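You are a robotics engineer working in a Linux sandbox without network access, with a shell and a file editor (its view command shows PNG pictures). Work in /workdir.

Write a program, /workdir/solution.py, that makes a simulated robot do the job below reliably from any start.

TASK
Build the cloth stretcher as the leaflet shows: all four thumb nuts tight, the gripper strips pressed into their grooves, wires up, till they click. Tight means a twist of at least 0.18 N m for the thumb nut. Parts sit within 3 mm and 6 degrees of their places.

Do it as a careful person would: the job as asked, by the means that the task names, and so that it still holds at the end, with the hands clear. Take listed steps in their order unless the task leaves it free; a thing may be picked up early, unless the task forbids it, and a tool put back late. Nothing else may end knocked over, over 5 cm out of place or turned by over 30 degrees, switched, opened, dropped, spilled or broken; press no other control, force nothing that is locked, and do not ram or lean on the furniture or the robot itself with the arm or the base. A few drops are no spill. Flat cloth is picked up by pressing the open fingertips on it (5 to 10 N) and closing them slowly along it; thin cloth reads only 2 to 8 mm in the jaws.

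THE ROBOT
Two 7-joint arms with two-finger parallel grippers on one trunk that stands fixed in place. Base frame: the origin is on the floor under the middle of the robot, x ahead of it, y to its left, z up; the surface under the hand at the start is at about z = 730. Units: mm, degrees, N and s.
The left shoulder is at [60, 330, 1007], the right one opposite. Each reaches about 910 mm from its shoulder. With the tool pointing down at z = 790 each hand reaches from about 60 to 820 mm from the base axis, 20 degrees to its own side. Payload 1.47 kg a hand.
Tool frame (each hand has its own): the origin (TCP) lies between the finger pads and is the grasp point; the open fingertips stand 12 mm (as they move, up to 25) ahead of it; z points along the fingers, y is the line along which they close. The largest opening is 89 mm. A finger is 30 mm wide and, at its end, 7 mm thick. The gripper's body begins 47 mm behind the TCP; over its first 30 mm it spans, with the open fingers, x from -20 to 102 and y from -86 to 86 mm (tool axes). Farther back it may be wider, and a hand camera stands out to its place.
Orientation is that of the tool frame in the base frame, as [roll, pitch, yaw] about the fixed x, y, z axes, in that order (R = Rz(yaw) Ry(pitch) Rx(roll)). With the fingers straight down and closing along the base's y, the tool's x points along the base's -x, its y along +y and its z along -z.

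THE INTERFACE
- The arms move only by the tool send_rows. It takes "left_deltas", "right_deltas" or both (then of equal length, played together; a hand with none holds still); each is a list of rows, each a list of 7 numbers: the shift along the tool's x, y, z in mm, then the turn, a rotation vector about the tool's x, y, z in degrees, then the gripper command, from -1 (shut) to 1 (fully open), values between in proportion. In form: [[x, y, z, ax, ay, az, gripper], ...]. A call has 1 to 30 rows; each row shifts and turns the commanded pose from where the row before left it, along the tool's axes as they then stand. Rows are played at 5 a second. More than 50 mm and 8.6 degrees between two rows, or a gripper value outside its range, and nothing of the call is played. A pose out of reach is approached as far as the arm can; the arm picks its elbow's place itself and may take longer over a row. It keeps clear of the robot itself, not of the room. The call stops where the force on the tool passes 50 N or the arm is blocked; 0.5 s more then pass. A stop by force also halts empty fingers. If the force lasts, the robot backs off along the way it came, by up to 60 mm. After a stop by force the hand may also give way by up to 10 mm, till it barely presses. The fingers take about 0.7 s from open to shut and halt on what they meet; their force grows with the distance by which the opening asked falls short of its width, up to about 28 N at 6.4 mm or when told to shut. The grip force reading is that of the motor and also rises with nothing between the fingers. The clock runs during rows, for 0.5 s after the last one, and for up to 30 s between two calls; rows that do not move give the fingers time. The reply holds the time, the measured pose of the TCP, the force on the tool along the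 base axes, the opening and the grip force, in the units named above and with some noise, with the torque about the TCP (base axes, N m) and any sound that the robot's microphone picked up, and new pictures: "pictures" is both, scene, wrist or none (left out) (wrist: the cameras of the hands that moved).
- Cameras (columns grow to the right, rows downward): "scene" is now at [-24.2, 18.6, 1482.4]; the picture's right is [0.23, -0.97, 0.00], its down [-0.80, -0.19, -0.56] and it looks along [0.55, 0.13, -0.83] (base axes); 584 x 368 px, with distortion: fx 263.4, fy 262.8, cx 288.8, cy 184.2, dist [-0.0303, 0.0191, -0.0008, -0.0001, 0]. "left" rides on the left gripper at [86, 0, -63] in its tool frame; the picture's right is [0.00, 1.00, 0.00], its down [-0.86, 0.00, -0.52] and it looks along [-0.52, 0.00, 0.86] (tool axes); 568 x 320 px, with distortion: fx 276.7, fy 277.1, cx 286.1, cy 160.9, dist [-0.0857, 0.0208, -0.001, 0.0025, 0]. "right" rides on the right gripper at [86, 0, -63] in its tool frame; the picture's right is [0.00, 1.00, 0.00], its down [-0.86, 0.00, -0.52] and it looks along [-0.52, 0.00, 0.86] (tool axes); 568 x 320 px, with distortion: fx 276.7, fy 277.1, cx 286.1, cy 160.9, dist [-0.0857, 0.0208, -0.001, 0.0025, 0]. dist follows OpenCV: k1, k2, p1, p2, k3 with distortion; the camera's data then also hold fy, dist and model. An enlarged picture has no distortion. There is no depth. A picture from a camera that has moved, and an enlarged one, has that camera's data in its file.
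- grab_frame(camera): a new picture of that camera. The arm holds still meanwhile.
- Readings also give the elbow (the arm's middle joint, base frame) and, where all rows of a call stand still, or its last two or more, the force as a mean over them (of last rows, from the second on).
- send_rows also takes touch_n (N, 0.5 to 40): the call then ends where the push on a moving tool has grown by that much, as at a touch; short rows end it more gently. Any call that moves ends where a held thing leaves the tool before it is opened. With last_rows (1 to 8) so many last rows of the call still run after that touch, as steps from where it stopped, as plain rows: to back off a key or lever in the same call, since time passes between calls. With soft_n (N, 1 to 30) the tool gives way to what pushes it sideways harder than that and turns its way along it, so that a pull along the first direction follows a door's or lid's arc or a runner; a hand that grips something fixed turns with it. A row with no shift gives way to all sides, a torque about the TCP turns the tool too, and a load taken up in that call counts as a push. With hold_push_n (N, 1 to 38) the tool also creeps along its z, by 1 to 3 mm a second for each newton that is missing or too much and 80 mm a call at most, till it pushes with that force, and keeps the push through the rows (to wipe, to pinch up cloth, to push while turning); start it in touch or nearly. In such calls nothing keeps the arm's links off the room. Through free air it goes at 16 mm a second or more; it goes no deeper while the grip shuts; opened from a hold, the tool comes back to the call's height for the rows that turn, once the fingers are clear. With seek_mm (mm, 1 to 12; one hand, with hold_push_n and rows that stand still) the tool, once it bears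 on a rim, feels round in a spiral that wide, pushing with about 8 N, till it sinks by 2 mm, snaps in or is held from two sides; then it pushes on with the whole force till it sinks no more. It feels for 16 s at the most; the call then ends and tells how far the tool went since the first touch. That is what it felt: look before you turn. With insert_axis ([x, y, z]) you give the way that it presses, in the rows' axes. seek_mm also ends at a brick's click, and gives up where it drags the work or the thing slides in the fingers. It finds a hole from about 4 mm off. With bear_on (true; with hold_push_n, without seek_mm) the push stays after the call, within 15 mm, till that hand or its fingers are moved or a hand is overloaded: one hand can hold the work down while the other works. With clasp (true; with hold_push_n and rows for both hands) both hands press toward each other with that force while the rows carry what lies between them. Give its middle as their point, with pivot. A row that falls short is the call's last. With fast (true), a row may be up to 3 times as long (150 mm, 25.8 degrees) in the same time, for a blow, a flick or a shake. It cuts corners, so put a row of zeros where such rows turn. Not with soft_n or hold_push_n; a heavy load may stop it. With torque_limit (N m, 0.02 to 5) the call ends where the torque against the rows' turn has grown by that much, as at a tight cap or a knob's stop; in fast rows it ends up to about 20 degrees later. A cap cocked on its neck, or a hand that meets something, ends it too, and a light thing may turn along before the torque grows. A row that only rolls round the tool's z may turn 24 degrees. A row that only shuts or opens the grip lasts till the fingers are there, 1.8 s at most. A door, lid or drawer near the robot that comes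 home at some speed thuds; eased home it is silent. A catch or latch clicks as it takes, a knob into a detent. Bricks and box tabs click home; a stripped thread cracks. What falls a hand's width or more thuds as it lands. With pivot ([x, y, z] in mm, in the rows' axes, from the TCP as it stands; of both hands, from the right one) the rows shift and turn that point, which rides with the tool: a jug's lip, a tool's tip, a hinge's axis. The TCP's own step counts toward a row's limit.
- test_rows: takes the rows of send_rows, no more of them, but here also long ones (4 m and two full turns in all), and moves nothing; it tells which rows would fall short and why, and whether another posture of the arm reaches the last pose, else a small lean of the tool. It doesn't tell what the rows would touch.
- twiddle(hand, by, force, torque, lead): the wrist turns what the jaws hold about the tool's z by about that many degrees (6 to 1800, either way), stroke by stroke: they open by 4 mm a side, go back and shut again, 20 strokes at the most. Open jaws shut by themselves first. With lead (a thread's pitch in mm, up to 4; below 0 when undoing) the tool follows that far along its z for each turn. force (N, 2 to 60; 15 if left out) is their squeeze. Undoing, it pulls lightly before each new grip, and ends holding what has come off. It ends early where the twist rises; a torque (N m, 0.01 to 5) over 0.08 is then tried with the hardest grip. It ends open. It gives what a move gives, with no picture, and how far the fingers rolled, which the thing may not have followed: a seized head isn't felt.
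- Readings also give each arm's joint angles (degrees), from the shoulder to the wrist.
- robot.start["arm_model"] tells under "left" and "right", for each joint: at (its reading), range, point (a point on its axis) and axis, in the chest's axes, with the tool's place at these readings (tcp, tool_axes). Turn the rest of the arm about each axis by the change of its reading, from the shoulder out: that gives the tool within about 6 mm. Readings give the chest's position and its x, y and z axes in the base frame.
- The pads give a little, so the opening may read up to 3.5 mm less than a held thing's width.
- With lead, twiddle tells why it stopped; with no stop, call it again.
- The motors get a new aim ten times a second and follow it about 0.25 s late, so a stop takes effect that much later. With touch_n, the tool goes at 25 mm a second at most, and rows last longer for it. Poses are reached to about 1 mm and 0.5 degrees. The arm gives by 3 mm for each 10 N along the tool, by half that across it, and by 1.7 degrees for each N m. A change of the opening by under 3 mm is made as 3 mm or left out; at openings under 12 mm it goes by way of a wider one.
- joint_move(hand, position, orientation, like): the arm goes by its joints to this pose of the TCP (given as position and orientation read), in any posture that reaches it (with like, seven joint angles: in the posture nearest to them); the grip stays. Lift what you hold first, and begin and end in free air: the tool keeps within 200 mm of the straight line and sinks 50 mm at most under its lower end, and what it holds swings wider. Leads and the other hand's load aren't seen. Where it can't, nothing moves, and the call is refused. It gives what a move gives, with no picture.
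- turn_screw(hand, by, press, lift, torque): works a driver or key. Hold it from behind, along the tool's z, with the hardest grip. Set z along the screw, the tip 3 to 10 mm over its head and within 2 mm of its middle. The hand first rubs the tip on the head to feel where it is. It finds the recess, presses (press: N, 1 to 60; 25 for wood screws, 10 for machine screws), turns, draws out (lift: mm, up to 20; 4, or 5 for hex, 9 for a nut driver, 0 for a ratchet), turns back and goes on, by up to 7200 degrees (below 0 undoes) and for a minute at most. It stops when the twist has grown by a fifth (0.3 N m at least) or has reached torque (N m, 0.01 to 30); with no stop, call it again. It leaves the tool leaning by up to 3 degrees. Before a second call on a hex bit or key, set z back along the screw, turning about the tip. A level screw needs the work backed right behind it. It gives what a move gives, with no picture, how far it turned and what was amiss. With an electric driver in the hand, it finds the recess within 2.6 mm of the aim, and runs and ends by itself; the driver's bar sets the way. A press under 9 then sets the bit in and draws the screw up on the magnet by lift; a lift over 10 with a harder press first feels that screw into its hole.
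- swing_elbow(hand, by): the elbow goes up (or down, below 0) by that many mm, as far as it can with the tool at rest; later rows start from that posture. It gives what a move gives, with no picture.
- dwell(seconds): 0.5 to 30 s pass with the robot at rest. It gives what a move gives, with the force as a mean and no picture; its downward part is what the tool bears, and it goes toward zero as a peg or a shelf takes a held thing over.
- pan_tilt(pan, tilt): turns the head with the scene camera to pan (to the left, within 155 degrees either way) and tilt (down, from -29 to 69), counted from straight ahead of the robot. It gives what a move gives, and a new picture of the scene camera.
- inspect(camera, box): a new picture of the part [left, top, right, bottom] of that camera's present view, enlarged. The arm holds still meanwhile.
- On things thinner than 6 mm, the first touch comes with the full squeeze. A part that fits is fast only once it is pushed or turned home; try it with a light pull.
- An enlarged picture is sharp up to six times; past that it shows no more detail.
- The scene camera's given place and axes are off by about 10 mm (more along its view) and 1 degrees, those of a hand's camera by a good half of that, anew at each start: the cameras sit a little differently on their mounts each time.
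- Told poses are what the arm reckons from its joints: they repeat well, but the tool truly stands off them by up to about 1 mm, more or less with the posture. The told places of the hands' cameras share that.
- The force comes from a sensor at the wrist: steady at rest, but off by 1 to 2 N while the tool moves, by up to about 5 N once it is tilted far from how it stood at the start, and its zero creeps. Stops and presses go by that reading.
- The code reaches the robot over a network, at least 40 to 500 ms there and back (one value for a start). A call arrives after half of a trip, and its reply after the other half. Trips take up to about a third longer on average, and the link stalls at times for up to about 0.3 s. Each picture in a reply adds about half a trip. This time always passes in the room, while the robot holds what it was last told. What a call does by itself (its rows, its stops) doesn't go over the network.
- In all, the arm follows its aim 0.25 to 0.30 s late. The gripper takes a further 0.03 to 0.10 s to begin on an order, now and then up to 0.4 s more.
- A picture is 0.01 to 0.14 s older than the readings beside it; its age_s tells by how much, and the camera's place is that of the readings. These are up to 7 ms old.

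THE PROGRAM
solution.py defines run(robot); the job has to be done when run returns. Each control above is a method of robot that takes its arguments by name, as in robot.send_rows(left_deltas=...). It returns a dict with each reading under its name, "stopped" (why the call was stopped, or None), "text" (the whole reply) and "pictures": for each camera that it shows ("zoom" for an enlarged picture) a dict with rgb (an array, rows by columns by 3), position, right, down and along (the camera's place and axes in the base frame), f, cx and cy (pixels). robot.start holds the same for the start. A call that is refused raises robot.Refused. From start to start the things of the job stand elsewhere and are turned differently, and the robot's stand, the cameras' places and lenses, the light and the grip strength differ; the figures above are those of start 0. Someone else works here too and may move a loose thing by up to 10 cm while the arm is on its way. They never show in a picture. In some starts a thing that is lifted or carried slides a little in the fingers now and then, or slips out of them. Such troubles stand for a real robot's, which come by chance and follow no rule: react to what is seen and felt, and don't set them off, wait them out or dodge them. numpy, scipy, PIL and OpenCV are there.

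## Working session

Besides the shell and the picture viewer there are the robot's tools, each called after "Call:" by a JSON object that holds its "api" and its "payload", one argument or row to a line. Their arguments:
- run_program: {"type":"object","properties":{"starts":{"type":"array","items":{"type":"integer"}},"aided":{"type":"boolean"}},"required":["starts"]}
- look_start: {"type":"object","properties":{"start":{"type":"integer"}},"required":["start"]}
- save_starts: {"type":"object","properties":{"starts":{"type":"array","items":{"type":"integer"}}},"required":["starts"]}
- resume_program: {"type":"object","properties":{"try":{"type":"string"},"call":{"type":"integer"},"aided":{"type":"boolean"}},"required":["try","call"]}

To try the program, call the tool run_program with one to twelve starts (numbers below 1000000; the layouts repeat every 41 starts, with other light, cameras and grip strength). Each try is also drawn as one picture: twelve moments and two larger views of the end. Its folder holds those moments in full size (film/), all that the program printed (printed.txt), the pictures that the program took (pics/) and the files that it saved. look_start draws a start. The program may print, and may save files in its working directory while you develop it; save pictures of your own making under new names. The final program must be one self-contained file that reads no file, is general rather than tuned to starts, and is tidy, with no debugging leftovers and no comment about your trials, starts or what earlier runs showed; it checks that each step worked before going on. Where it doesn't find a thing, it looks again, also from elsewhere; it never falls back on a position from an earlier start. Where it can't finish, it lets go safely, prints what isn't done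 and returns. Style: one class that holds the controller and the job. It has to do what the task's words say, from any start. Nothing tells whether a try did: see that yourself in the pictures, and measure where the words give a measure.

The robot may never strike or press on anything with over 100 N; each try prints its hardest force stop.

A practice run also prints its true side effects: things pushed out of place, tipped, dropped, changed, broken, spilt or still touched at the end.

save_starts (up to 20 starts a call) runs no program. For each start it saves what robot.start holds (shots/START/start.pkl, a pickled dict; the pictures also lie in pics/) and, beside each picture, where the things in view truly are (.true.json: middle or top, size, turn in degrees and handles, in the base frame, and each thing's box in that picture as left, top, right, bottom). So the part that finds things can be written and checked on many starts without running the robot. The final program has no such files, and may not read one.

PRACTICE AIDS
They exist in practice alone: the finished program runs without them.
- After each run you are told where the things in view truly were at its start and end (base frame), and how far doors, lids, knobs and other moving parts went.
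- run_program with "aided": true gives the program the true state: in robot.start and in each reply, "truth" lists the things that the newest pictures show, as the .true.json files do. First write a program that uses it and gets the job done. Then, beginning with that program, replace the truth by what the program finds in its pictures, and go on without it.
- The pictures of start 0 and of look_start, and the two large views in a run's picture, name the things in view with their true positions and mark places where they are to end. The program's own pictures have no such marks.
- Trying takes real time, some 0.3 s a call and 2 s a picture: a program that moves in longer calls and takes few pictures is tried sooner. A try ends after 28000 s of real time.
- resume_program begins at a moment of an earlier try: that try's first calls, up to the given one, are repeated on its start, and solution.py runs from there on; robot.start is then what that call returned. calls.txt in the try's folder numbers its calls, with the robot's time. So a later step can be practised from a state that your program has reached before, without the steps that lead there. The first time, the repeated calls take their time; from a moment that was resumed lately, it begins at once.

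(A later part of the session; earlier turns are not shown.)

```bash
cd /workdir; cat src/10_class.py
```

```text
class Trouble(Exception):
    """A step did not work out; the job looks again and retries."""


# A picture that cannot be evaluated ends a step in the same way.
MISHAPS = Trouble, ValueError, cv2.error


class StretcherJob:

    def __init__(self, robot):
        self.robot = robot
        self.reading = dict(robot.start)
        self.shoulder = {hand: np.array(robot.start['chest position']) + np.array(robot.start['arm_model'][hand]['point'][1])
                         for hand in HANDS}
        self.grip = {hand: 1. for hand in HANDS}
        self.held = {hand: None for hand in HANDS}
        self.aim = {hand: self.tool(hand) for hand in HANDS}
        self.unloaded = {hand: self.wrench(hand) for hand in HANDS}
        self.told_mount = {'scene': np.eye(4)}
        self.mount = {camera: Record(pose=np.eye(4), kind='error') for camera in (*HANDS, 'scene')}
        self.white = {}
        self.base = self.mat = None
        self.parts = []
        self.fixtures = []
        self.mirages = []
        self.misfits = []
        self.releases = []
        self.setbacks = []
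        self.dead_ends = []
        self.vain_searches = 0
        self.scene_pose = None
        self.table = 730.
        self.parked = {hand: placed(*self.whole_arm(hand, self.rest_pose(hand), 25)) for hand in HANDS}

    # ------------------------------------------------------------ readings and rows

    def call(self, control, **arguments):
        try:
            reply = getattr(self.robot, control)(**arguments)
        except self.robot.Refused as refusal:
            raise Trouble(f'{control} was refused: {refusal}')
        self.reading.update(reply)
        if 'hand' in arguments:
            self.aim[arguments['hand']] = self.tool(arguments['hand'])
        return reply

    def tool(self, hand):
        axes = Rotation.from_euler('xyz', self.reading[hand + '_orientation'], degrees=True).as_matrix()
        return frame(axes, self.reading[hand + '_position'])

    def width(self, hand):
        return self.reading[hand + '_grip_width']

    def wrench(self, hand):
        return np.r_[self.reading[hand + '_ft_force'], self.reading[hand + '_torque']]

    def load(self, hand):
        """Force and torque on the tool beyond those it last had in free air."""
        return self.wrench(hand) - self.unloaded[hand]

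    def still(self, hand, count=1):
        return [[0.] * 6 + [self.grip[hand]]] * count

    def rows(self, hand, path, pace, ease=True):
        """Rows along a list of poses, with at most pace (mm, degrees) in each."""
        marks = np.r_[0, np.cumsum([max(np.divide(apart(a, b), pace)) + 1e-9 for a, b in zip(path, path[1:])])]
        count = int(np.ceil(marks[-1] + (1 if ease and marks[-1] > .5 else 0)))
        steps = np.ones(count)
        if ease and count > 2:
            steps[[0, -1]] = .5
        rows, last = [], path[0]
        for mark in np.cumsum(steps) / steps.sum() * marks[-1]:
            k = min(np.searchsorted(marks, mark), len(path) - 1)
            pose = blend(path[k - 1], path[k], (mark - marks[k - 1]) / (marks[k] - marks[k - 1]))
            step = inverse(last) @ pose
            rows.append([*step[:3, 3].tolist(), *rotation_of(step).tolist(), self.grip[hand]])
            last = pose
        return rows

    def send(self, hand, rows, **options):
        for first in range(0, len(rows), 30):
            reply = self.call('send_rows', **{hand + '_deltas': rows[first:first + 30]}, **options)
            self.follow(hand, rows[first:first + 30], reply['stopped'], options.get('fast'))
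            if reply['stopped']:
                break
        self.check_load(hand)
        return reply

    def follow(self, hand, rows, stopped, in_air):
        """Keeps track of the commanded pose, which the arm meets only roughly and leaves under a load."""
        if in_air and not stopped:
            self.unloaded[hand] = self.wrench(hand)
        felt, poses = nudged(self.tool(hand), -GIVE * self.load(hand)), [self.aim[hand]]
        for row in rows:
            start, end = poses[-1], poses[-1] @ shift(*row[:3]) @ turn(*row[3:6])
            poses += [blend(start, end, share) for share in ((.25, .5, .75, 1) if stopped else (1,))]
        told = min(poses, key=lambda pose: norm((pose - felt)[:3, 3])) if stopped else poses[-1]
        shares = ramp(np.array(apart(told, felt)), np.array([.7, .35]), np.array([1.5, .75]))
        self.aim[hand] = blend(told, felt, np.repeat(.3 + .7 * shares, 3))

    def line(self, hand, goal, pace=(25, 6), **options):
        """A straight move; returns the reply."""
        return self.send(hand, self.rows(hand, [self.aim[hand], goal], pace) + self.still(hand), **options)

    def set_jaws(self, hand, width):
        self.grip[hand] = float(np.clip(2 * width / OPEN - 1, -1, 1))
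        return self.send(hand, self.still(hand))

    # ------------------------------------------------------------ reach and clearance

    def polar(self, hand, pose):
        """Radius and bearing from the shoulder, height, lean (two numbers) and the wrist's twist."""
        out = pose[:3, 3] - self.shoulder[hand]
        local = turn(z=-heading(out)) @ pose
        lean = swing(-UP, local[:3, 2])
        return np.r_[norm(out[:2]), heading(out), pose[2, 3], rotation_of(lean)[:2], heading((inverse(lean) @ local)[:3, 0])]

    def from_polar(self, hand, polar):
        radius, bearing, height, lean_x, lean_y, twist = polar
        return (shift(*self.shoulder[hand][:2], height) @ turn(z=bearing) @ shift(radius)
                @ turn(lean_x, lean_y) @ turn(z=twist) @ FINGERS_DOWN)

    def wrist(self, hand, pose):
        """Where the wrist is, from the shoulder."""
        along = pose[:3, 2]
        out = pose[:3, 3] - WRIST_BACK * along - self.shoulder[hand]
        bent = unit(out * (1, 1, 0)) + .5 * UP
        return out - WRIST_OUT * unit(bent - along * (bent @ along))

    def wrist_bend(self, hand, pose):
        """How far the tool is bent down and sideways from the forearm, as sines, with the elbow up."""
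        wrist = self.wrist(hand, pose)
        forearm = wrist - elbow_for(wrist)
        level = unit(wrist * (1, 1, 0))
        slope = np.arctan2(forearm[2], forearm @ level) - np.radians(FOREARM_KINK)
        return pose[:3, 2] @ (np.sin(slope) * level - np.cos(slope) * UP), pose[:3, 2] @ (-level[1], level[0], 0)

    def crowded(self, hand, pose):
        """Whether the hand or its camera comes nearer to the other shoulder than the robot lets it."""
        points = apply(pose, [(0, 0, -60), (0, 0, -WRIST_BACK), (86, 0, -90)]) - self.shoulder[OTHER[hand]]
        return (np.hypot(points[:, 0], points[:, 1]) < (194, 194, 172)).any()

    def strain(self, hand, pose, twist_limit=150):
        """0 for an easy pose, rising to 1 at the limits of the arm, infinite beyond. Poses that have failed cost more."""
        extension, twist = norm(self.wrist(hand, pose)), abs(self.polar(hand, pose)[5])
        ahead = pose[0, 3] - WRIST_BACK * pose[0, 2]
        shares = (extension - 590) / 52, (215 - extension) / 65, (twist - twist_limit + 40) / 40, (230 - ahead) / 90
        if max(shares) > 1 or self.crowded(hand, pose):
            return np.inf
        down, sideways = self.wrist_bend(hand, pose)
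        failures = sum(other == hand and (np.array(apart(pose, failed)) < (70, 10)).all() for other, failed in self.dead_ends)
        return sum(max(share, 0) ** 2 for share in shares) + ramp(down, .3, 0) * (.5 + 4 * abs(sideways)) + 2.5 * failures

    def pose_of(self, part, tools=None):
        """Where a part is in the robot's frame; it may be loose, in a hand or on the base."""
        if part.carrier in HANDS:
            return (tools[part.carrier] if tools else self.tool(part.carrier)) @ part.pose
        return self.base.pose @ part.pose if part.carrier == 'base' else part.pose

    def obstacles(self, without=(), extra=()):
        things = [(self.pose_of(part), part.shape.bulk + (0 if part.sure else np.array([[-2], [2]]))) for part in self.parts
                  if part.carrier not in HANDS and not any(part is other for other in without)]
        floor = boxes((-2000, 2000, -2000, 2000, self.table - 100, self.table))
        return placed((np.eye(4), floor), *things, *extra, *[(f.pose, f.boxes) for f in self.fixtures])

    def elbow(self, hand, pose):
        if pose is None:
            return np.array(self.reading[hand + '_elbow'])
        return self.shoulder[hand] + elbow_for(self.wrist(hand, pose))

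    def arm(self, hand, pose=None, room=0.):
        """The hand, the forearm and the load as (pose, boxes) pairs, with room around them; as they stand if no pose is given."""
        elbow, pose, load = self.elbow(hand, pose), self.tool(hand) if pose is None else pose, self.held[hand]
        limbs = [(pose, gripper_boxes(self.width(hand))), limb(pose[:3, 3] - WRIST_BACK * pose[:3, 2], elbow)]
        limbs += [(pose @ load.pose, load.shape.bulk)] if load else []
        return [(where, spans + [[-room], [room]]) for where, spans in limbs]

    def whole_arm(self, hand, pose=None, room=0.):
        """The same with the upper arm and the column under the shoulder."""
        shoulder = self.shoulder[hand]
        limbs = limb(shoulder, self.elbow(hand, pose)), limb(shoulder, shoulder - 260 * UP)
        return self.arm(hand, pose, room) + [(where, spans + [[-room - 15], [room + 15]]) for where, spans in limbs]

    def clearance(self, hand, pose, obstacles):
        """How far the arm and its load keep from the obstacles."""
        return gap(placed(*self.arm(hand, pose)), obstacles)

    # ------------------------------------------------------------ travel

    def within_reach(self, hand, polar):
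        """The polar pose drawn in, pushed out or swung aside till the arm reaches it."""
        polar = polar.copy()
        for _ in range(60):
            pose = self.from_polar(hand, polar)
            extension = norm(self.wrist(hand, pose))
            if not 160 < extension < 640:
                polar[0] += -3 if extension > 400 else 3
            elif self.crowded(hand, pose):
                polar[1] += .3 * SIDE[hand]
            else:
                break
        return polar

    def reachable(self, hand, pose):
        return self.from_polar(hand, self.within_reach(hand, self.polar(hand, pose)))

    def route(self, hand, start, goal):
        """Legs of a free path: straight over if possible, else up, across and down."""
        obstacles = self.obstacles(extra=self.whole_arm(OTHER[hand], room=10))
        a, b = self.polar(hand, start), self.polar(hand, goal)
        last_joint = SIDE[hand] * self.reading[hand + '_joint angles'][6]
        a[5] = last_joint + wrap(a[5] - last_joint)
        ends = [self.clearance(hand, pose, obstacles) for pose in (start, goal)]
        best = None
        higher, lower = max(a[2], b[2]), min(a[2], b[2])
        for height in (None, *np.arange(higher, self.table + 420, 25), *np.arange(higher - 25, lower, -25)):
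            turns = [a, b] if height is None else [a, np.r_[a[:2], height, a[3:]], np.r_[b[:2], height, b[3:]], b]
            legs = []
            for p, q in zip(turns, turns[1:]):
                count = int(np.ceil(max(np.abs(q - p) / (15, 1.5, 15, 4, 4, 6))))
                if count:
                    legs.append([self.from_polar(hand, self.within_reach(hand, p + (q - p) * k / count)) for k in range(count + 1)])
            if not legs:
                return [[start, goal]]
            legs[0][0], legs[-1][-1] = start, goal
            worst = 0
            for pose in itertools.chain(*legs):
                wanted = min(22, *[end - 2 + .15 * norm(pose[:3, 3] - p[:3, 3]) for end, p in zip(ends, (start, goal))])
                worst = max(worst, wanted - self.clearance(hand, pose, obstacles))
            if worst <= 0:
                return legs
            if best is None or worst < best[0] - 1:
                best = worst, legs
        return best[1] if best[0] < 14 else None

    def travel(self, hand, goal, optional=False):
        """Takes the hand to a pose through free air. Toward an optional goal it goes as far as it gets."""
        if goal is None:
            raise Trouble(f'the {hand} hand has no free place to go')
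        for attempt in range(1 if optional else 4):
            if attempt == 2 or self.wound_up(hand, goal):
                self.unwind(hand)
            legs = self.route(hand, self.aim[hand], goal)
            if legs:
                rows = [row for leg in legs for row in self.rows(hand, leg, (45, 14) if self.held[hand] else (65, 20))]
                before = self.unloaded[hand]
                stopped = self.send(hand, rows + self.still(hand), fast=True)['stopped']
                if 'force' in (stopped or '') or (norm((self.wrench(hand) - before)[:3]) > 4.5 and self.relieve(hand)):
                    self.give_up(hand, goal, f'the {hand} hand met something on its way')
                if (np.array(apart(self.tool(hand), goal)) < (2.5, 1.2)).all():
                    return
        if not optional:
            self.give_up(hand, goal, f'the {hand} hand does not reach its goal')

    def relieve(self, hand):
        """Lifts the hand a little; tells whether that took a load off it."""
        before = self.wrench(hand)
        self.back_off(hand, shift(z=40) @ self.tool(hand), (8, 3))
        self.unloaded[hand] = self.wrench(hand)
        return norm((self.wrench(hand) - before)[:3]) > 3

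    def give_up(self, hand, pose, why):
        self.dead_ends.append((hand, pose))
        raise Trouble(why)

    def check_load(self, hand):
        part = self.held[hand]
        if part and self.width(hand) < part.grasp.width - 6:
            self.held[hand] = None
            self.releases.append((part.kind, self.pose_of(part)[:3, 3]))
            self.parts = [other for other in self.parts if other is not part]
            raise Trouble(f'the {part.kind} slipped out of the fingers')

    def wound_up(self, hand, goal):
        """Whether the arm has twisted toward its joints' ends, or carries its elbow too far aside for this goal."""
        joints = np.array(self.reading[hand + '_joint angles'])
        straight = self.wrist_bend(hand, goal)[0] < .35
        return abs(joints[[0, 2, 4]]).max() > 140 or self.elbow_aside(hand) > (70 if straight else 220)

    def elbow_aside(self, hand):
        return norm(self.elbow(hand, None) - self.elbow(hand, self.tool(hand)))

    def rest_pose(self, hand):
        return self.from_polar(hand, (330, 55 * SIDE[hand], self.table + 290, 0, 0, 0))

    def park(self, hand):
        if apart(self.tool(hand), self.rest_pose(hand))[0] > 10:
            self.travel(hand, self.rest_pose(hand))
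            if self.elbow_aside(hand) > 70:
                self.unwind(hand)

    def unwind(self, hand):
        """Brings the arm from any posture to its rest, elbow up; a flipped wrist gets there by way of a stretched one."""
        def by_joints(pose):
            angles = Rotation.from_matrix(pose[:3, :3]).as_euler('xyz', degrees=True)
            with contextlib.suppress(Trouble):
                return self.call('joint_move', hand=hand, position=pose[:3, 3].tolist(), orientation=angles.tolist(), like=REST_JOINTS)

        self.back_off(hand, shift(z=max(0, self.table + 290 - self.tool(hand)[2, 3])) @ self.tool(hand), (45, 8))
        if self.tool(hand)[2, 3] < self.table + 260:
            raise Trouble(f'the {hand} hand does not rise clear of the work')
        for bearing in (10, -20, 40):
            if by_joints(self.rest_pose(hand)):
                break
            by_joints(self.from_polar(hand, (600, bearing * SIDE[hand], self.table + 420, 0, -80, 0)))
        self.send(hand, self.still(hand))
```

```bash
cd /workdir; cat src/40_pick.py
```

```text
    # ------------------------------------------------------------ planning grasps

    @staticmethod
    def grasps(kind, pose):
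        """Ways to take a part from its upper side, each with the tool's pose in the part's frame, the cheapest first."""
        shape, hold = SHAPES[kind], HOLDS[kind]
        middle = pose @ shift(*shape.middle)
        if kind == 'nut':
            flat = abs(pose[2, 2]) > .99
            yaws = range(0, 360, 15) if flat else heading(pose[:3, 2]) + np.array([0, 180])
            sides, width = [shift(*middle[:3, 3]) @ turn(z=yaw) for yaw in yaws], shape.size[1]
            heights, half = hold.heights, 7 * abs(pose[2, 2]) + 13 * norm(pose[:2, 2]) * (.6 if abs(pose[2, 2]) > .3 else 1)
        else:
            roll = max((0, 90, 180, 270), key=lambda roll: (middle @ turn(x=roll))[2, 2])
            sides = [middle @ turn(x=roll) @ turn(z=yaw) for yaw in (0, 180)]
            width, half = shape.size[[2, 1] if roll % 180 else [1, 2]] / (1, 2)
            heights = (3, 6, 9) if roll % 180 else hold.heights
        options = []
        ends = () if kind == 'nut' else (-.42 * shape.size[0], .42 * shape.size[0])
        shallow = () if kind == 'nut' else (max(2 * half - 7, 9.4),)
        leans = range(-60, 61, 12) if kind == 'nut' else range(-48, 49, 12)
        for spot, (rank, height), lean in itertools.product(hold.spots + ends, enumerate(heights + shallow), leans):
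            tip = (height if height in shallow else min(height, max(2 * half - 6, 3))) - half + 16 * abs(np.sin(np.radians(lean)))
            ahead = 11 * np.clip(lean / 24, -1, 1) * (kind == 'nut')
            local = shift(spot - ahead, 0, tip) @ turn(y=lean) @ FINGERS_DOWN @ shift(z=-fingertip(width))
            for side in sides:
                tool = inverse(pose) @ side @ local
                if side is sides[0] and gap(placed((tool, gripper_boxes(width + 8)[-5:])), placed((np.eye(4), shape.bulk))) < 3:
                    break
                options.append(Record(tool=tool, width=width, firm=spot not in ends and height not in shallow,
                                      cost=(spot / 45) ** 2 + .4 * rank + 2 * (height in shallow) + abs(lean) / 24 + (lean / 30) ** 2))
        return sorted(options, key=lambda grasp: grasp.cost)

    def effort(self, hand, pose, width, obstacles, rise=0., twist_limit=150):
        """What it costs to work at this pose with the jaws this wide; infinite if out of reach or in the way of things."""
        strain = max(self.strain(hand, shift(z=up) @ pose, twist_limit) for up in {0, rise})
        if strain == np.inf:
            return strain
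        spans = gripper_boxes(width)
        spans[:, 0, 2] -= 40
        other = gap(placed((pose, spans)), self.parked[OTHER[hand]], 50)
        tips, body = gap(placed((pose, spans[:2])), obstacles, 5), gap(placed((pose, spans[2:])), obstacles, 15)
        return strain + (15 - body) / 10 + (50 - other) / 30 if tips > .9 and body > 3 and other > 0 else np.inf

    def pick_effort(self, hand, pose, grasp, obstacles):
        """The cost of taking a part that lies in this pose, and the opening to come with."""
        for room, extra in ((14, 0), (7, .7)):
            cost = self.effort(hand, pose @ grasp.tool, grasp.width + room, obstacles)
            if cost < np.inf:
                return cost + extra, grasp.width + room
        return np.inf, None

    def open_places(self, kind):
        taken = [part.place for part in self.parts if part.kind == kind and part.carrier == 'base']
        return [place for place in PLACES[kind] if all(apart(place, other)[0] > 1 for other in taken)]

    def best_place(self, hand, kind, grasp, obstacles):
        """The easiest of the open places for a part in this grasp: its cost and the part's pose on the base."""
        options = [(np.inf, None)]
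        if grasp.firm and -grasp.tool[2, 2] > (.98 if kind == 'nut' else .6) and abs(grasp.tool[2, 1]) < .1:
            for place in self.open_places(kind):
                yaws = [-self.polar(hand, self.base.pose @ place @ grasp.tool)[5]] if kind == 'nut' else (0, 180)
                for yaw in yaws:
                    tool = self.base.pose @ place @ shift(z=1.5) @ turn(z=yaw) @ grasp.tool
                    cost = self.effort(hand, tool, grasp.width + 8, obstacles, HOLDS[kind].depth + 12)
                    options.append((cost, place @ turn(z=yaw)))
        return min(options, key=lambda option: option[0])

    def direct_plan(self, part, pose):
        """The best hand and grasp to take a part from this pose straight to a place, or None."""
        obstacles, best = self.obstacles([part]), None
        for grasp, hand in itertools.product(self.grasps(part.kind, pose), HANDS):
            if best and grasp.cost >= best.cost:
                break
            if self.strain(hand, pose @ grasp.tool) < np.inf:
                cost = grasp.cost + self.best_place(hand, part.kind, grasp, obstacles)[0]
                if cost < (best.cost if best else np.inf):
                    effort, opening = self.pick_effort(hand, pose, grasp, obstacles)
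                    if cost + effort < (best.cost if best else np.inf):
                        best = Plan(hand, grasp, opening, cost + effort)
        return best

    def pick_plans(self, part, pose, extra=()):
        """All ways to take a part up from this pose, roughly the best first."""
        obstacles = self.obstacles([part], extra)
        for grasp, hand in itertools.product(self.grasps(part.kind, pose), HANDS):
            effort, opening = self.pick_effort(hand, pose, grasp, obstacles)
            if effort < np.inf:
                yield Plan(hand, grasp, opening, grasp.cost + effort)

    def loose_plans(self, part):
        """Ways to take a bar with the jaws level and askew to it, so that it falls into line as they close."""
        obstacles, body = self.obstacles([part]), placed((part.pose, part.shape.bulk))
        roll = wrap(np.degrees(np.arctan2(part.pose[2, 1], part.pose[2, 2])), 90)
        level = part.pose @ shift(*part.shape.middle) @ turn(x=-roll) @ shift(*-part.shape.middle)
        for grasp, skew, hand in itertools.product(self.grasps(part.kind, level), (0, 15, -15, 30, -30, 45, -45), HANDS):
            pivot = apply(level @ grasp.tool, (0, 0, fingertip(grasp.width)))
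            pose = shift(*pivot) @ turn(z=skew) @ shift(*-pivot) @ level
            tool = pose @ grasp.tool
            if self.strain(hand, tool) < np.inf and gap(placed((shift(z=9) @ pose, part.shape.bulk)), obstacles, 1) > 0:
                openings = (width for width in np.arange(grasp.width + 10, OPEN, 6)
                            if gap(placed((tool @ shift(z=9), gripper_boxes(width)[:2])), body, 5) > 3)
                opening = next(openings, None)
                if opening and (effort := self.effort(hand, tool, opening, obstacles)) < np.inf:
                    climbs = gap(placed((shift(z=2) @ pose, part.shape.bulk)), obstacles, 1) < 0
                    yield Plan(hand, grasp, opening, grasp.cost + effort + abs(skew) / 20 + 2 * climbs, inverse(part.pose) @ pose)

    def free_spots(self, part):
        """Level poses on the mat with room around the part, those between the hands first."""
        obstacles, spots = self.obstacles([part], self.building_site(part.kind)), []
        room = part.shape.bulk + [[-16], [16]]
        room[:, :, 2] = 1.5, 60
        here = inverse(self.mat.pose) @ self.pose_of(part)
        nearby = [shift(*here[:2, 3]) @ turn(z=heading(here[:3, 0])) @ shift(0, y) for y in (14, -14, 11, -11, 20, -20)]
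        depth, yaws = (100, (0,)) if part.kind == 'nut' else (150, (0, 45, 90, 135))
        grid = [shift(x, y) @ turn(z=yaw) for x in range(-depth, depth + 1, 25) for y in range(-425, 426, 25) for yaw in yaws]
        grid.sort(key=lambda spot: max(norm((apply(self.mat.pose, spot[:3, 3]) - self.shoulder[hand])[:2]) for hand in HANDS))
        for spot in (nearby if part.kind == 'brace' else []) + grid:
            pose = self.mat.pose @ shift(z=8) @ spot
            overhang = abs(apply(spot, [(s * .3 * part.shape.size[0], 0, 0) for s in (-1, 1)]))[:, :2] - (160, 435)
            if overhang.max() <= 0 and gap(placed((pose, room)), obstacles, 1) > 0:
                spots.append(pose)
        return spots

    @staticmethod
    def rests(kind, grasp):
        """Costs and poses over a spot in which a part in this grasp can be let go. A tilted nut falls flat by itself."""
        axis = unit(grasp.tool[:3, 1] * (1, 1, 0)) if kind == 'nut' else np.array([1., 0, 0])
        hand = gripper_boxes(grasp.width + 10)
        for angle in (0, 30, -30, 90, -90, 180) if kind == 'nut' else (0, 90, -90, 180):
            rest = turn(*angle * axis) @ shift(*-SHAPES[kind].middle)
            tool, underside = rest @ grasp.tool, lowest(rest, SHAPES[kind].bulk)
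            drop = max(0, underside - lowest(tool, hand[:2]) + 1.5)
            if tool[2, 2] < -.45 and abs(tool[2, 1]) < .5 and drop < 6 and lowest(tool, hand[2:]) > underside - drop + 3:
                yield (angle / 20) ** 2 + drop / 2 + 6 * (1 + tool[2, 2]), shift(z=drop - underside) @ rest

    def way_down(self, part, plans, good=lambda pose: True):
        """One of the plans and a free pose to lay the part down in: upright and such that good(pose), or handy to turn further."""
        def turning_grasps(rest):
            return [grasp for grasp in self.grasps(part.kind, rest) if part.kind != 'nut'
                    or any(turned[2, 2] > rest[2, 2] + .5 for _, turned in self.rests(part.kind, grasp))][:12]

        options = sorted(((plan.cost + cost, plan, rest) for plan in plans for cost, rest in self.rests(part.kind, plan.grasp)),
                         key=lambda option: option[0])
        options = [option for option in options if option[0] < options[0][0] + 6]
        options = [option for hand in HANDS for option in [option for option in options if option[1].hand == hand][:5]]
        options.sort(key=lambda option: option[0])
        options = [(plan, rest, turning_grasps(rest) if rest[2, 2] < .8 else None) for _, plan, rest in options]
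        obstacles, spots = self.obstacles([part]), self.free_spots(part)
        good_spot = functools.cache(lambda k: good(spots[k]))
        for limit, k, (plan, rest, grasps) in itertools.product((1.5, 4), range(min(len(spots), 160)), options):
            poses = [spots[k] @ turn(z=yaw) @ rest for yaw in range(0, 360, 45 if part.kind == 'nut' else 180)]
            efforts = [self.effort(plan.hand, pose @ plan.grasp.tool, plan.grasp.width + 10, obstacles, 25) for pose in poses]
            for effort, pose in sorted(zip(efforts, poses), key=lambda option: option[0]):
                if effort < limit and (good_spot(k) if grasps is None else any(
                        self.pick_effort(hand, pose, grasp, obstacles)[0] < limit for grasp in grasps for hand in HANDS)):
                    return plan, pose
        return None, None

    # ------------------------------------------------------------ taking up and putting down

    def take(self, part, plan):
        """Takes a part up: the grip, a short lift and a look at how it sits."""
        hand = plan.hand
        self.park(OTHER[hand])
        part.origin = part.pose @ plan.askew
        self.seize(part, plan)
        self.tug(hand)
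        self.lift(hand)
        self.feel(hand, self.snap(hand))

    def tug(self, hand):
        """Tries a nut or strip that lies at one of its places with a light pull. If it holds, it is let go there, to be fastened."""
        part, start = self.held[hand], self.aim[hand]
        for place in self.open_places(part.kind) if part.kind in SMALL else ():
            offset = apply(inverse(self.base.pose @ place), self.pose_of(part)[:3, 3])
            if norm(offset - 2 * UP) < 8 and self.line(hand, shift(z=5) @ start, (1.6, 1), touch_n=3)['stopped']:
                self.line(hand, start, (2, 1))
                self.let_go(hand, 'base')
                part.place, part.pose = place, place @ shift(z=np.clip(offset[2], 0, HOLDS[part.kind].home - 2))
                raise Trouble(f'the {part.kind} sticks in its place')

    def lift(self, hand):
        """Lifts the held part straight up; if something is over it, first back along the fingers or along its length."""
        def room(step):
            path = [step / 2 + 4 * UP] + [step + height * UP for height in (4, 20, 40, 60, 80)]
            return min(-1, *[self.clearance(hand, shift(*point) @ start, obstacles) for point in path])

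        start, obstacles, along = self.aim[hand], self.obstacles(), self.pose_of(self.held[hand])[:3, 0]
        step = max(0 * UP, -55 * start[:3, 2], *[distance * along for distance in (25, -25, 50, -50)], key=room)
        if step.any():
            self.line(hand, shift(*step + 4 * UP) @ start, (5, 3), touch_n=15)
        self.back_off(hand, shift(z=30) @ self.aim[hand], (8, 3))

    def seize(self, part, plan):
        """Grips a part, loose or in the other hand, after a last look and a guarded approach."""
        hand, grasp = plan.hand, plan.grasp
        self.grip[hand] = 2 * plan.opening / OPEN - 1
        self.travel(hand, self.pose_of(part) @ plan.askew @ grasp.tool @ shift(z=-55))
        view, before = self.snap(hand), part.pose
        if part.carrier:
            self.search([view], part, np.eye(3), (2, 2, 2, .5, .5, .5))
        result = self.fit([view], [part], [(part, (1.2, 1.2, .6, .5, .5, .7))], (3, 2, 1.2, .8))[0]
        self.note('seize', result, self.tint([view], part))
        if result.share < .3 or result.share + self.tint([view], part) < .85:
            part.pose = before
            raise Trouble(f'the {part.kind} is no longer where it was')
        goal = self.pose_of(part) @ plan.askew @ grasp.tool
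        self.close_on(hand, goal, grasp.width, part.kind)
        part.pose = inverse(grasp.tool)
        part.pose[[0, 2], 3] -= (inverse(goal) @ self.tool(hand))[[0, 2], 3]
        part.carrier, part.grasp, self.held[hand] = hand, grasp, part

    def reach_in(self, hand, goal, kind):
        """Moves the open fingers in around something, ready to stop at a touch."""
        self.line(hand, goal @ shift(z=-24))
        if self.line(hand, goal, (5, 3), touch_n=7)['stopped'] and apart(self.tool(hand), goal)[0] > 2:
            self.line(hand, goal @ shift(z=-55))
            self.give_up(hand, goal, f'the fingers met something beside the {kind}')

    def close_on(self, hand, goal, width, kind):
        opening = self.width(hand)
        self.reach_in(hand, goal, kind)
        self.set_jaws(hand, 0)
        if not -4.5 < self.width(hand) - width < 4:
            self.set_jaws(hand, max(opening, self.width(hand) + 8))
            self.line(hand, goal @ shift(z=-55))
            self.give_up(hand, goal, f'the fingers did not close well on the {kind}')

    def back_off(self, hand, pose, pace=(12, 4)):
        """A straight move to a pose, or as near to it as the arm reaches."""
        self.line(hand, self.reachable(hand, pose), pace)

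    def feel(self, hand, view):
        """Checks how the held part sits between the pads, and follows it if it has slid."""
        part = self.held[hand]
        share = self.fit([view], [part], [(part, (.6, .3, .6, .3, .3, .3))], (2, 1.4, 1, .7))[0].share
        for sigma in (1.5, 5):
            if share < .65:
                before = part.pose
                self.search([view], part, np.eye(3), (sigma, .2, .7 * sigma, .2, sigma, .2))
                better = self.fit([view], [part], [(part, (1, .3, 1, .3, 1, .3))], (1.5, 1, .7))[0].share
                share, part.pose = (better, part.pose) if better > share + .15 else (share, before)
        self.follow_slide([view], part)
        part.grasp = Record(tool=inverse(part.pose), width=part.grasp.width, firm=part.grasp.firm, cost=0.)

    def follow_slide(self, views, part):
        """Looks for a tall held part further out along the fingers and, given side views, for any bar further along its length.

        It takes such a pose if that fits clearly better.
        """
        def merit():
            return self.search(views, part, np.eye(3), (.2, .1, .2, .1, .2, .1)) + self.fit(views, [part], [], (.7,))[0].share

        start, fingers = part.pose, placed((np.eye(4), gripper_boxes(part.grasp.width - 6)[:2]))
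        poses = [shift(z=slide) @ start for slide in range(3, 40, 6) if part.kind not in SMALL]
        poses += [start @ shift(s * slide) for slide in range(10, 101, 10) for s in (-1, 1) if part.kind != 'nut' and len(views) > 1]
        if not poses:
            return
        options = [(merit() + .35, 0, start)]
        for pose in poses:
            if gap(placed((shift(z=-3) @ pose, part.shape.bulk)), fingers) < 0:
                part.pose = pose
                self.search(views, part, np.eye(3), (3, .2, 2.5, .2, 4, .2))
                self.fit(views, [part], [(part, (1, .3, 1, .3, 1, .3))], (1.5, 1, .7))
                options.append((merit(), len(options), part.pose))
        part.pose = max(options)[2]

    def carry(self, hand, pose):
        """Brings the held part to a pose. A tall one may slide far on the way, so it is looked at before the last of its descent."""
        part = self.held[hand]
        if part.kind not in SMALL:
            self.travel(hand, self.reachable(hand, shift(z=part.shape.size[2] / 2) @ pose @ inverse(part.pose)))
            self.feel(hand, self.snap(hand))
        self.travel(hand, pose @ inverse(part.pose))

    def let_go(self, hand, carrier=None, room=10):
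        """Opens the jaws a little and backs away along the fingers."""
        part, tool = self.held[hand], self.tool(hand)
        self.releases.append((part.kind, self.pose_of(part)[:3, 3]))
        part.pose = (inverse(self.base.pose) if carrier else np.eye(4)) @ tool @ part.pose
        part.carrier, self.held[hand] = carrier, None
        self.set_jaws(hand, part.grasp.width + room)
        self.back_off(hand, self.aim[hand] @ shift(z=-48))

    def put_down(self, hand, pose):
        """Sets the held part down in this pose."""
        part = self.held[hand]
        self.carry(hand, shift(z=20) @ pose)
        self.feel(hand, self.snap(hand))
        goal = pose @ inverse(part.pose)
        self.line(hand, shift(z=10) @ goal)
        self.line(hand, shift(z=-1.5) @ goal, (3, 3), touch_n=3)
        self.let_go(hand)
        part.sure = False

    def set_aside(self, hand, good=lambda pose: True):
        """Lays the held part down on a free spot."""
        part = self.held[hand]
        plans = [Plan(hand, part.grasp)]
        poses = self.way_down(part, plans, good)[1], self.way_down(part, plans)[1], part.origin
        self.put_down(hand, next(pose for pose in poses if pose is not None))

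    def move_aside(self, part, good):
        """Lays a part down anew, the right way up or nearer to that, and such that good(pose); tells whether there was a way."""
        if part.kind != 'nut' and part.pose[2, 2] < .5 and self.roll_over(part, good):
            return True
        plans = list(self.pick_plans(part, part.pose))
        askew = itertools.islice(self.loose_plans(part), 40) if part.kind != 'nut' and all(plan.cost > 4 for plan in plans) else ()
        plan, pose = self.way_down(part, [*plans, *askew], good)
        if plan:
            self.take(part, plan)
            self.put_down(plan.hand, pose)
        return plan is not None or (not plans and self.drag(part))

    @staticmethod
    def fingertip_poses(point):
        """Poses that set the shut fingertips down on a point, each with a cost."""
        for yaw, lean in itertools.product(range(0, 360, 30), (0, 12, -12, 24, -24, 40, -40)):
            pose = point @ turn(z=yaw) @ turn(y=lean) @ FINGERS_DOWN @ shift(-13 * np.sign(lean), 0, -fingertip(0))
            yield abs(lean) / 12 + abs(wrap(yaw, 180)) / 90, pose

    def drags(self, part):
        """Ways to draw a part over the ground, the best first: hand, pose of the shut fingertips, step, and whether they go behind it.

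        They press on its top unless that would topple it.
        """
        obstacles, middle, sizes = self.obstacles([part]), apply(part.pose, part.shape.middle), part.shape.size
        height = abs(part.pose[2, 2]) * sizes[2] + norm(part.pose[2, int(part.kind != 'nut'):2]) * sizes[1]
        top = shift(*middle + height / 2 * UP) @ turn(z=heading(part.pose[:3, 0]))
        now, options = gap(placed((part.pose, part.shape.bulk)), obstacles), []
        tall = part.kind != 'nut' and height > .8 * abs(part.pose[2, 1:3]) @ sizes[:0:-1]
        for distance, angle in itertools.product((20, 40, 70), range(0, 360, 90 if tall else 45)):
            step = distance * (top @ turn(z=angle))[:3, 0]
            way = [placed((shift(*share * step + 2 * UP) @ part.pose, part.shape.bulk)) for share in (.25, .5, .75, 1)]
            inward = self.ground(middle + 2 * step) > self.table or step @ (self.mat.pose[:3, 3] - middle) > 0
            if inward and min(gap(body, obstacles) for body in way) > min(now, 0) - 1:
                plans = itertools.islice(self.pick_plans(part, shift(*step) @ part.pose), 4)
                far = min(norm(middle + step - shoulder) for shoulder in self.shoulder.values())
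                cost = min((plan.cost for plan in plans), default=far / 20) + distance / 40
                options.append((cost, len(options), step, tall and angle % 180 > 0))
        for _, _, step, behind in sorted(options):
            points = [shift(*(4 - height) * UP - back * unit(step)) @ top for back in (20, 28, 36)] if behind else [top]
            stages = (0, self.obstacles() if behind else obstacles), (.5, obstacles), (1, obstacles)
            touches = [(cost + k / 2 + sum(self.effort(hand, shift(*share * step) @ pose, 0, things) for share, things in stages),
                        hand, pose) for k, point in enumerate(points) for cost, pose in self.fingertip_poses(point) for hand in HANDS]
            cost, hand, pose = min(touches, key=lambda touch: touch[0])
            if cost < np.inf:
                yield hand, pose, step, behind

    def drag(self, part):
        """Draws a part that cannot be gripped into the open; tells whether there was a way."""
        way = next(self.drags(part), None)
        if not way:
            return False
        hand, pose, step, behind = way
        self.park(OTHER[hand])
        self.grip[hand] = -1.
        self.travel(hand, pose @ shift(z=-50))
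        if behind:
            self.reach_in(hand, pose, part.kind)
            self.line(hand, shift(*step) @ pose, (4, 2), touch_n=10)
        else:
            self.line(hand, shift(z=6) @ pose)
            if self.line(hand, shift(z=-8) @ pose, (2, 2), touch_n=3)['stopped']:
                rows = self.still(hand, 4) + self.rows(hand, [self.aim[hand], shift(*step) @ self.aim[hand]], (4, 2))
                self.send(hand, rows, hold_push_n=5, insert_axis=(-pose[2, :3]).tolist())
        part.pose, part.sure = shift(*.7 * (self.tool(hand) - pose)[:2, 3]) @ part.pose, False
        self.back_off(hand, shift(z=6) @ self.aim[hand] @ shift(z=-45))
        return True

    def handovers(self, part, plan):
        """Ways to pass a bar to the other hand a quarter turn nearer to upright: cost, the bar's pose and the other's grasp."""
        giver, taker, obstacles = plan.hand, OTHER[plan.hand], self.obstacles([part])
        faces = [turn(x=roll) for roll in (0, 90, -90, 180)]
        first = min(faces, key=lambda face: face[:3, 2] @ plan.grasp.tool[:3, 2])
        second = next(face for face in faces if abs(face[:3, 2] @ first[:3, 2]) < .5)
        fingers = placed((plan.grasp.tool, gripper_boxes(plan.grasp.width + 14)))
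        grasps = [grasp for grasp in self.grasps(part.kind, inverse(second)) if grasp.firm
                  and gap(placed((grasp.tool, gripper_boxes(grasp.width + 14))), fingers) > 10][:4]
        sides = [np.array([0, s * SIDE[giver], 1]) / np.sqrt(2) for s in (1, -1)]
        normals = [first[:3, 2], second[:3, 2]]
        slant = frame(np.c_[(*sides, np.cross(*sides))] @ np.c_[(*normals, np.cross(*normals))].T, 0)
        for grasp, x, y, z, yaw in itertools.product(grasps, (400, 480), (-120, 0, 120), (80, 190), (-20, 0, 20)):
            pose = shift(x, y, self.table + z) @ turn(z=yaw) @ slant
            tools = (giver, pose @ plan.grasp.tool), (taker, pose @ grasp.tool)
            cost = grasp.cost + z / 100 + sum(self.strain(hand, tool) + (self.polar(hand, tool)[5] / 120) ** 2 for hand, tool in tools)
            if cost < np.inf and gap(placed((pose, part.shape.bulk), *[(tool, gripper_boxes(50)) for _, tool in tools]), obstacles) > 25:
                yield cost, pose, grasp

    def roll_over(self, part, good):
        """Turns a bar that lies on its side or back by passing it from hand to hand; tells whether there was a way."""
        plans = sorted(self.pick_plans(part, part.pose), key=lambda plan: plan.cost)[:16]
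        options = [(plan.cost + cost, plan, pose, grasp) for plan in plans for cost, pose, grasp in self.handovers(part, plan)]
        if not options:
            return False
        _, plan, pose, grasp = min(options, key=lambda option: option[0])
        giver, taker = plan.hand, OTHER[plan.hand]
        self.take(part, plan)
        self.travel(giver, pose @ inverse(part.pose))
        self.feel(giver, self.snap(giver))
        self.seize(part, Plan(taker, grasp, grasp.width + 14))
        self.held[giver] = None
        self.set_jaws(giver, plan.grasp.width + 14)
        self.back_off(giver, self.aim[giver] @ shift(z=-70))
        self.park(giver)
        self.feel(taker, self.snap(taker))
        self.set_aside(taker, good)
        return True
```

```bash
cd /workdir; cat ctx.sh; ./ctx.sh 046_start290 385 432 260; ls runs/046_start290 runs/046_start290/st
```

```text
#!/bin/bash
# ctx.sh RUN_startS from to
awk -v a=$2 -v b=$3 '$1>=a && $1<=b' runs/$1/log.txt | sed 's/the commanded pose now lies.*//; s/stopped in row/row/; s/the force on the tool changed by as much as was asked/TOUCH/' | cut -c1-${4:-260}
echo -- joints; awk -v a=$2 -v b=$3 '$1>=a && $1<=b' runs/$1/joints.txt | sed 's/  */ /g' | cut -c1-170
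386 t611 identify {kind=cross rail pose=[781.6  397.31 755.5   81.84  44.38  44.39] tint=0.88} {share=0.95 count=454} tilt 90.00
386 t611 stock 18.15 si[625 370]0.99 si[529 391]0.94 cr[699 370]0.99 st[ 740 -248]0.97 st[ 740 -298]0.95 st[ 736 -405]0.93 st[ 504 -211]0.93e nu[ 630 -135]1.00e nu[ 553 -260]1.00e nu[ 575 -332]1.00 nu[ 557 -421]1.00e cr[789 392]0.95e 3
386 t611 room cpu 0.28
386 t611 ADD cross rail cpu 110.93 real 704.91
390 t620 identify {kind=cross rail pose=[781.74 397.28 755.24  81.84  44.38  44.39] tint=0.87} {share=0.96 count=454} tilt 90.00
390 t620 ASIDE cross rail
390 t620 ROLL
390 t620 take cross rail left {tool=[-25.    9.9   9.   90.   -0.   -0. ] cost=0.31} 32.00 1.64 [0. 0. 0.]
392 t627 seize {share=0.96 count=106} 1.00
398 t638 feel {share=0.78 count=40} moved [-0. 0.1 0.01 0.03 0.01 0.03]
398 t638 taken w 18.00
400 t642 feel {share=0.88 count=34} moved [-0. 0.15 0.03 0.04 -0. 0. ]
402 t646 seize {share=0.97 count=215} 0.99
409 t658 feel {share=0.98 count=129} moved [-0.13 -0.19 -0.13 -0.05 0.07 -0.15]
409 t658 way_down cpu 0.29
409 t658 way_down cpu 0.30
409 t658 put_down right [781.74 397.28 755.24  81.84  44.38  44.39]
410 t662  > send_rows {'fast': True} right hand out of reach, approached as far as the arm can: row 6 (row 6: the arm is stretched; short by 28.0 mm and 10.0 degrees)
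411 t664  > send_rows {'fast': True} right hand out of reach, approached as far as the arm can: row 3 (row 3: the arm is stretched; short by 19.0 mm and 1.0 degrees)
411 t664 UNWIND right (11.70 85.60 52.40 25.80 27.00 111.20 -11.50)
415 t677  > send_rows {'fast': True} right hand out of reach, approached as far as the arm can: row 21 (row 21: the arm is stretched; short by 22.0 mm and 3.0 degrees)
416 t678  > send_rows {'fast': True} right hand out of reach, approached as far as the arm can: row 1 (row 1: the arm is stretched; short by 31.0 mm and 0.0 degrees)
417 t681  > send_rows {'fast': True} right hand out of reach, approached as far as the arm can: row 4 (row 4: the arm is stretched; short by 30.0 mm and 2.0 degrees)
417 t681 TROUBLE the right hand does not reach its goal
418 t681 feel {share=1.00 count=129} moved [-0.05 -0.12 -0.04 -0.05 0.02 0.02]
419 t682 way_down cpu 0.30
419 t682 way_down cpu 0.30
419 t682 put_down right [781.74 397.28 755.24  81.84  44.38  44.39]
420 t685  > send_rows {'fast': True} right hand out of reach, approached as far as the arm can: row 3 (row 3: the arm is stretched; short by 28.0 mm and 1.0 degrees)
421 t686  > send_rows {'fast': True} right hand out of reach, approached as far as the arm can: row 3 (row 3: the arm is stretched; short by 31.0 mm and 0.0 degrees)
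421 t686 UNWIND right (12.70 82.70 54.60 21.20 32.90 116.50 -5.70)
425 t699  > send_rows {'fast': True} right hand out of reach, approached as far as the arm can: row 21 (row 21: the arm is stretched; short by 29.0 mm and 3.0 degrees)
426 t700  > send_rows {'fast': True} right hand out of reach, approached as far as the arm can: row 1 (row 1: the arm is stretched; short by 32.0 mm and 0.0 degrees)
427 t702  > send_rows {'fast': True} right hand out of reach, approached as far as the arm can: row 4 (row 4: the arm is stretched; short by 30.0 mm and 2.0 degrees)
427 t702 TROUBLE the right hand does not reach its goal
428 t702 feel {share=0.99 count=129} moved [-0.1 -0.1 0.01 -0.04 0. 0.04]
429 t704 way_down cpu 0.29
429 t704 way_down cpu 0.30
429 t704 put_down right [781.74 397.28 755.24  81.84  44.38  44.39]
430 t706  > send_rows {'fast': True} right hand out of reach, approached as far as the arm can: row 3 (row 3: the arm is stretched; short by 30.0 mm and 1.0 degrees)
431 t708  > send_rows {'fast': True} right hand out of reach, approached as far as the arm can: row 2 (row 2: the arm is stretched; short by 17.0 mm and 1.0 degrees)
431 t708 UNWIND right (13.40 81.20 46.00 21.20 40.50 117.60 -6.70)
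-- joints
385 left [ -3.8 33.1 -8.4 84.3 11. 53. 125.5] 1224.2 [661.83 9.07 908.75 -3.96 -10.52 132.67] 18 [ 0.79 -0.07]
387 left [-39.2 35.8 35.8 92.3 -0.7 31.8 -38. ] 1220.1 [698.65 6.66 928.51 -17.19 -26.73 -31.46] 62 [ 0.48 -0.34]
389 left [ -3.4 32.9 -8.8 84.2 11. 53.3 125.6] 1224.8 [660.94 9.06 910.25 -3.86 -10.6 132.72] 18 [ 0.79 -0.07]
391 left [-5.5 65.5 5.9 39.7 -5.6 74.7 55.4] 1080.9 [716.75 3.32 820.14 0. -0. 53.62] 5 [0.97 0. ]
399 left [-29.7 -6.5 38.5 136.5 60.5 59.4 -29. ] 1303.0 [446.92 -27.86 933.16 -39.81 -21.04 27.89] 33 [ 0.43 -0.71]
401 right [ -5. 12.9 39.4 114.4 48.3 39.9 -1.6] 1283.9 [593.07 41.48 978.55 33.82 -29.64 -41.62] 27 [0.35 0.64]
408 left [-72.2 -30. 14. 135.2 7.3 74.1 -7. ] 1286.0 [ 330. 55. 1019.54 0. 0. -0. ] 42 [ 0.96 -0. ]
runs/046_start290:
calls.txt
film
film.png
joints.txt
log.txt
ov
pics
printed.txt
res.txt
solution.py
st

runs/046_start290/st:
0044_room.pkl
0044_stock.pkl
0048_aside.pkl
0048_id.pkl
0055_feel.pkl
0057_feel.pkl
0059_feel.pkl
0071_aside.pkl
0071_id.pkl
0078_feel.pkl
0080_feel.pkl
0088_aside.pkl
0088_id.pkl
0095_feel.pkl
0097_feel.pkl
0101_add.pkl
0105_id.pkl
0112_feel.pkl
0114_feel.pkl
0120_base.pkl
0127_base.pkl
0133_base.pkl
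0133_room.pkl
0138_aside.pkl
0138_id.pkl
0145_feel.pkl
0147_feel.pkl
0151_add.pkl
0155_id.pkl
0162_feel.pkl
0164_feel.pkl
0170_base.pkl
0177_base.pkl
0183_base.pkl
0188_base.pkl
0195_base.pkl
0201_base.pkl
0206_base.pkl
0213_base.pkl
0219_base.pkl
0224_base.pkl
0231_base.pkl
0237_base.pkl
0242_base.pkl
0247_base.pkl
0254_base.pkl
0260_add.pkl
0260_base.pkl
0260_room.pkl
0265_id.pkl
0272_feel.pkl
0274_feel.pkl
0280_base.pkl
0288_base.pkl
0294_base.pkl
0300_base.pkl
0300_room.pkl
0300_slide.pkl
0304_base.pkl
0312_add.pkl
0312_base.pkl
0319_id.pkl
0336_base.pkl
0337_add.pkl
0337_room.pkl
0337_stock.pkl
0341_id.pkl
0348_feel.pkl
0349_travel.pkl
0360_base.pkl
0361_stock.pkl
0365_id.pkl
0382_base.pkl
0382_sweep.pkl
0386_add.pkl
0386_id.pkl
0386_room.pkl
0390_aside.pkl
0390_id.pkl
0398_feel.pkl
0400_feel.pkl
0409_feel.pkl
0417_travel.pkl
0418_feel.pkl
0427_travel.pkl
0428_feel.pkl
0437_travel.pkl
0439_feel.pkl
0447_travel.pkl
0449_feel.pkl
0457_travel.pkl
0459_feel.pkl
0467_travel.pkl
0469_feel.pkl
0477_travel.pkl
0479_feel.pkl
0487_travel.pkl
0489_feel.pkl
0491_feel.pkl
0493_feel.pkl
0498_end.pkl
```

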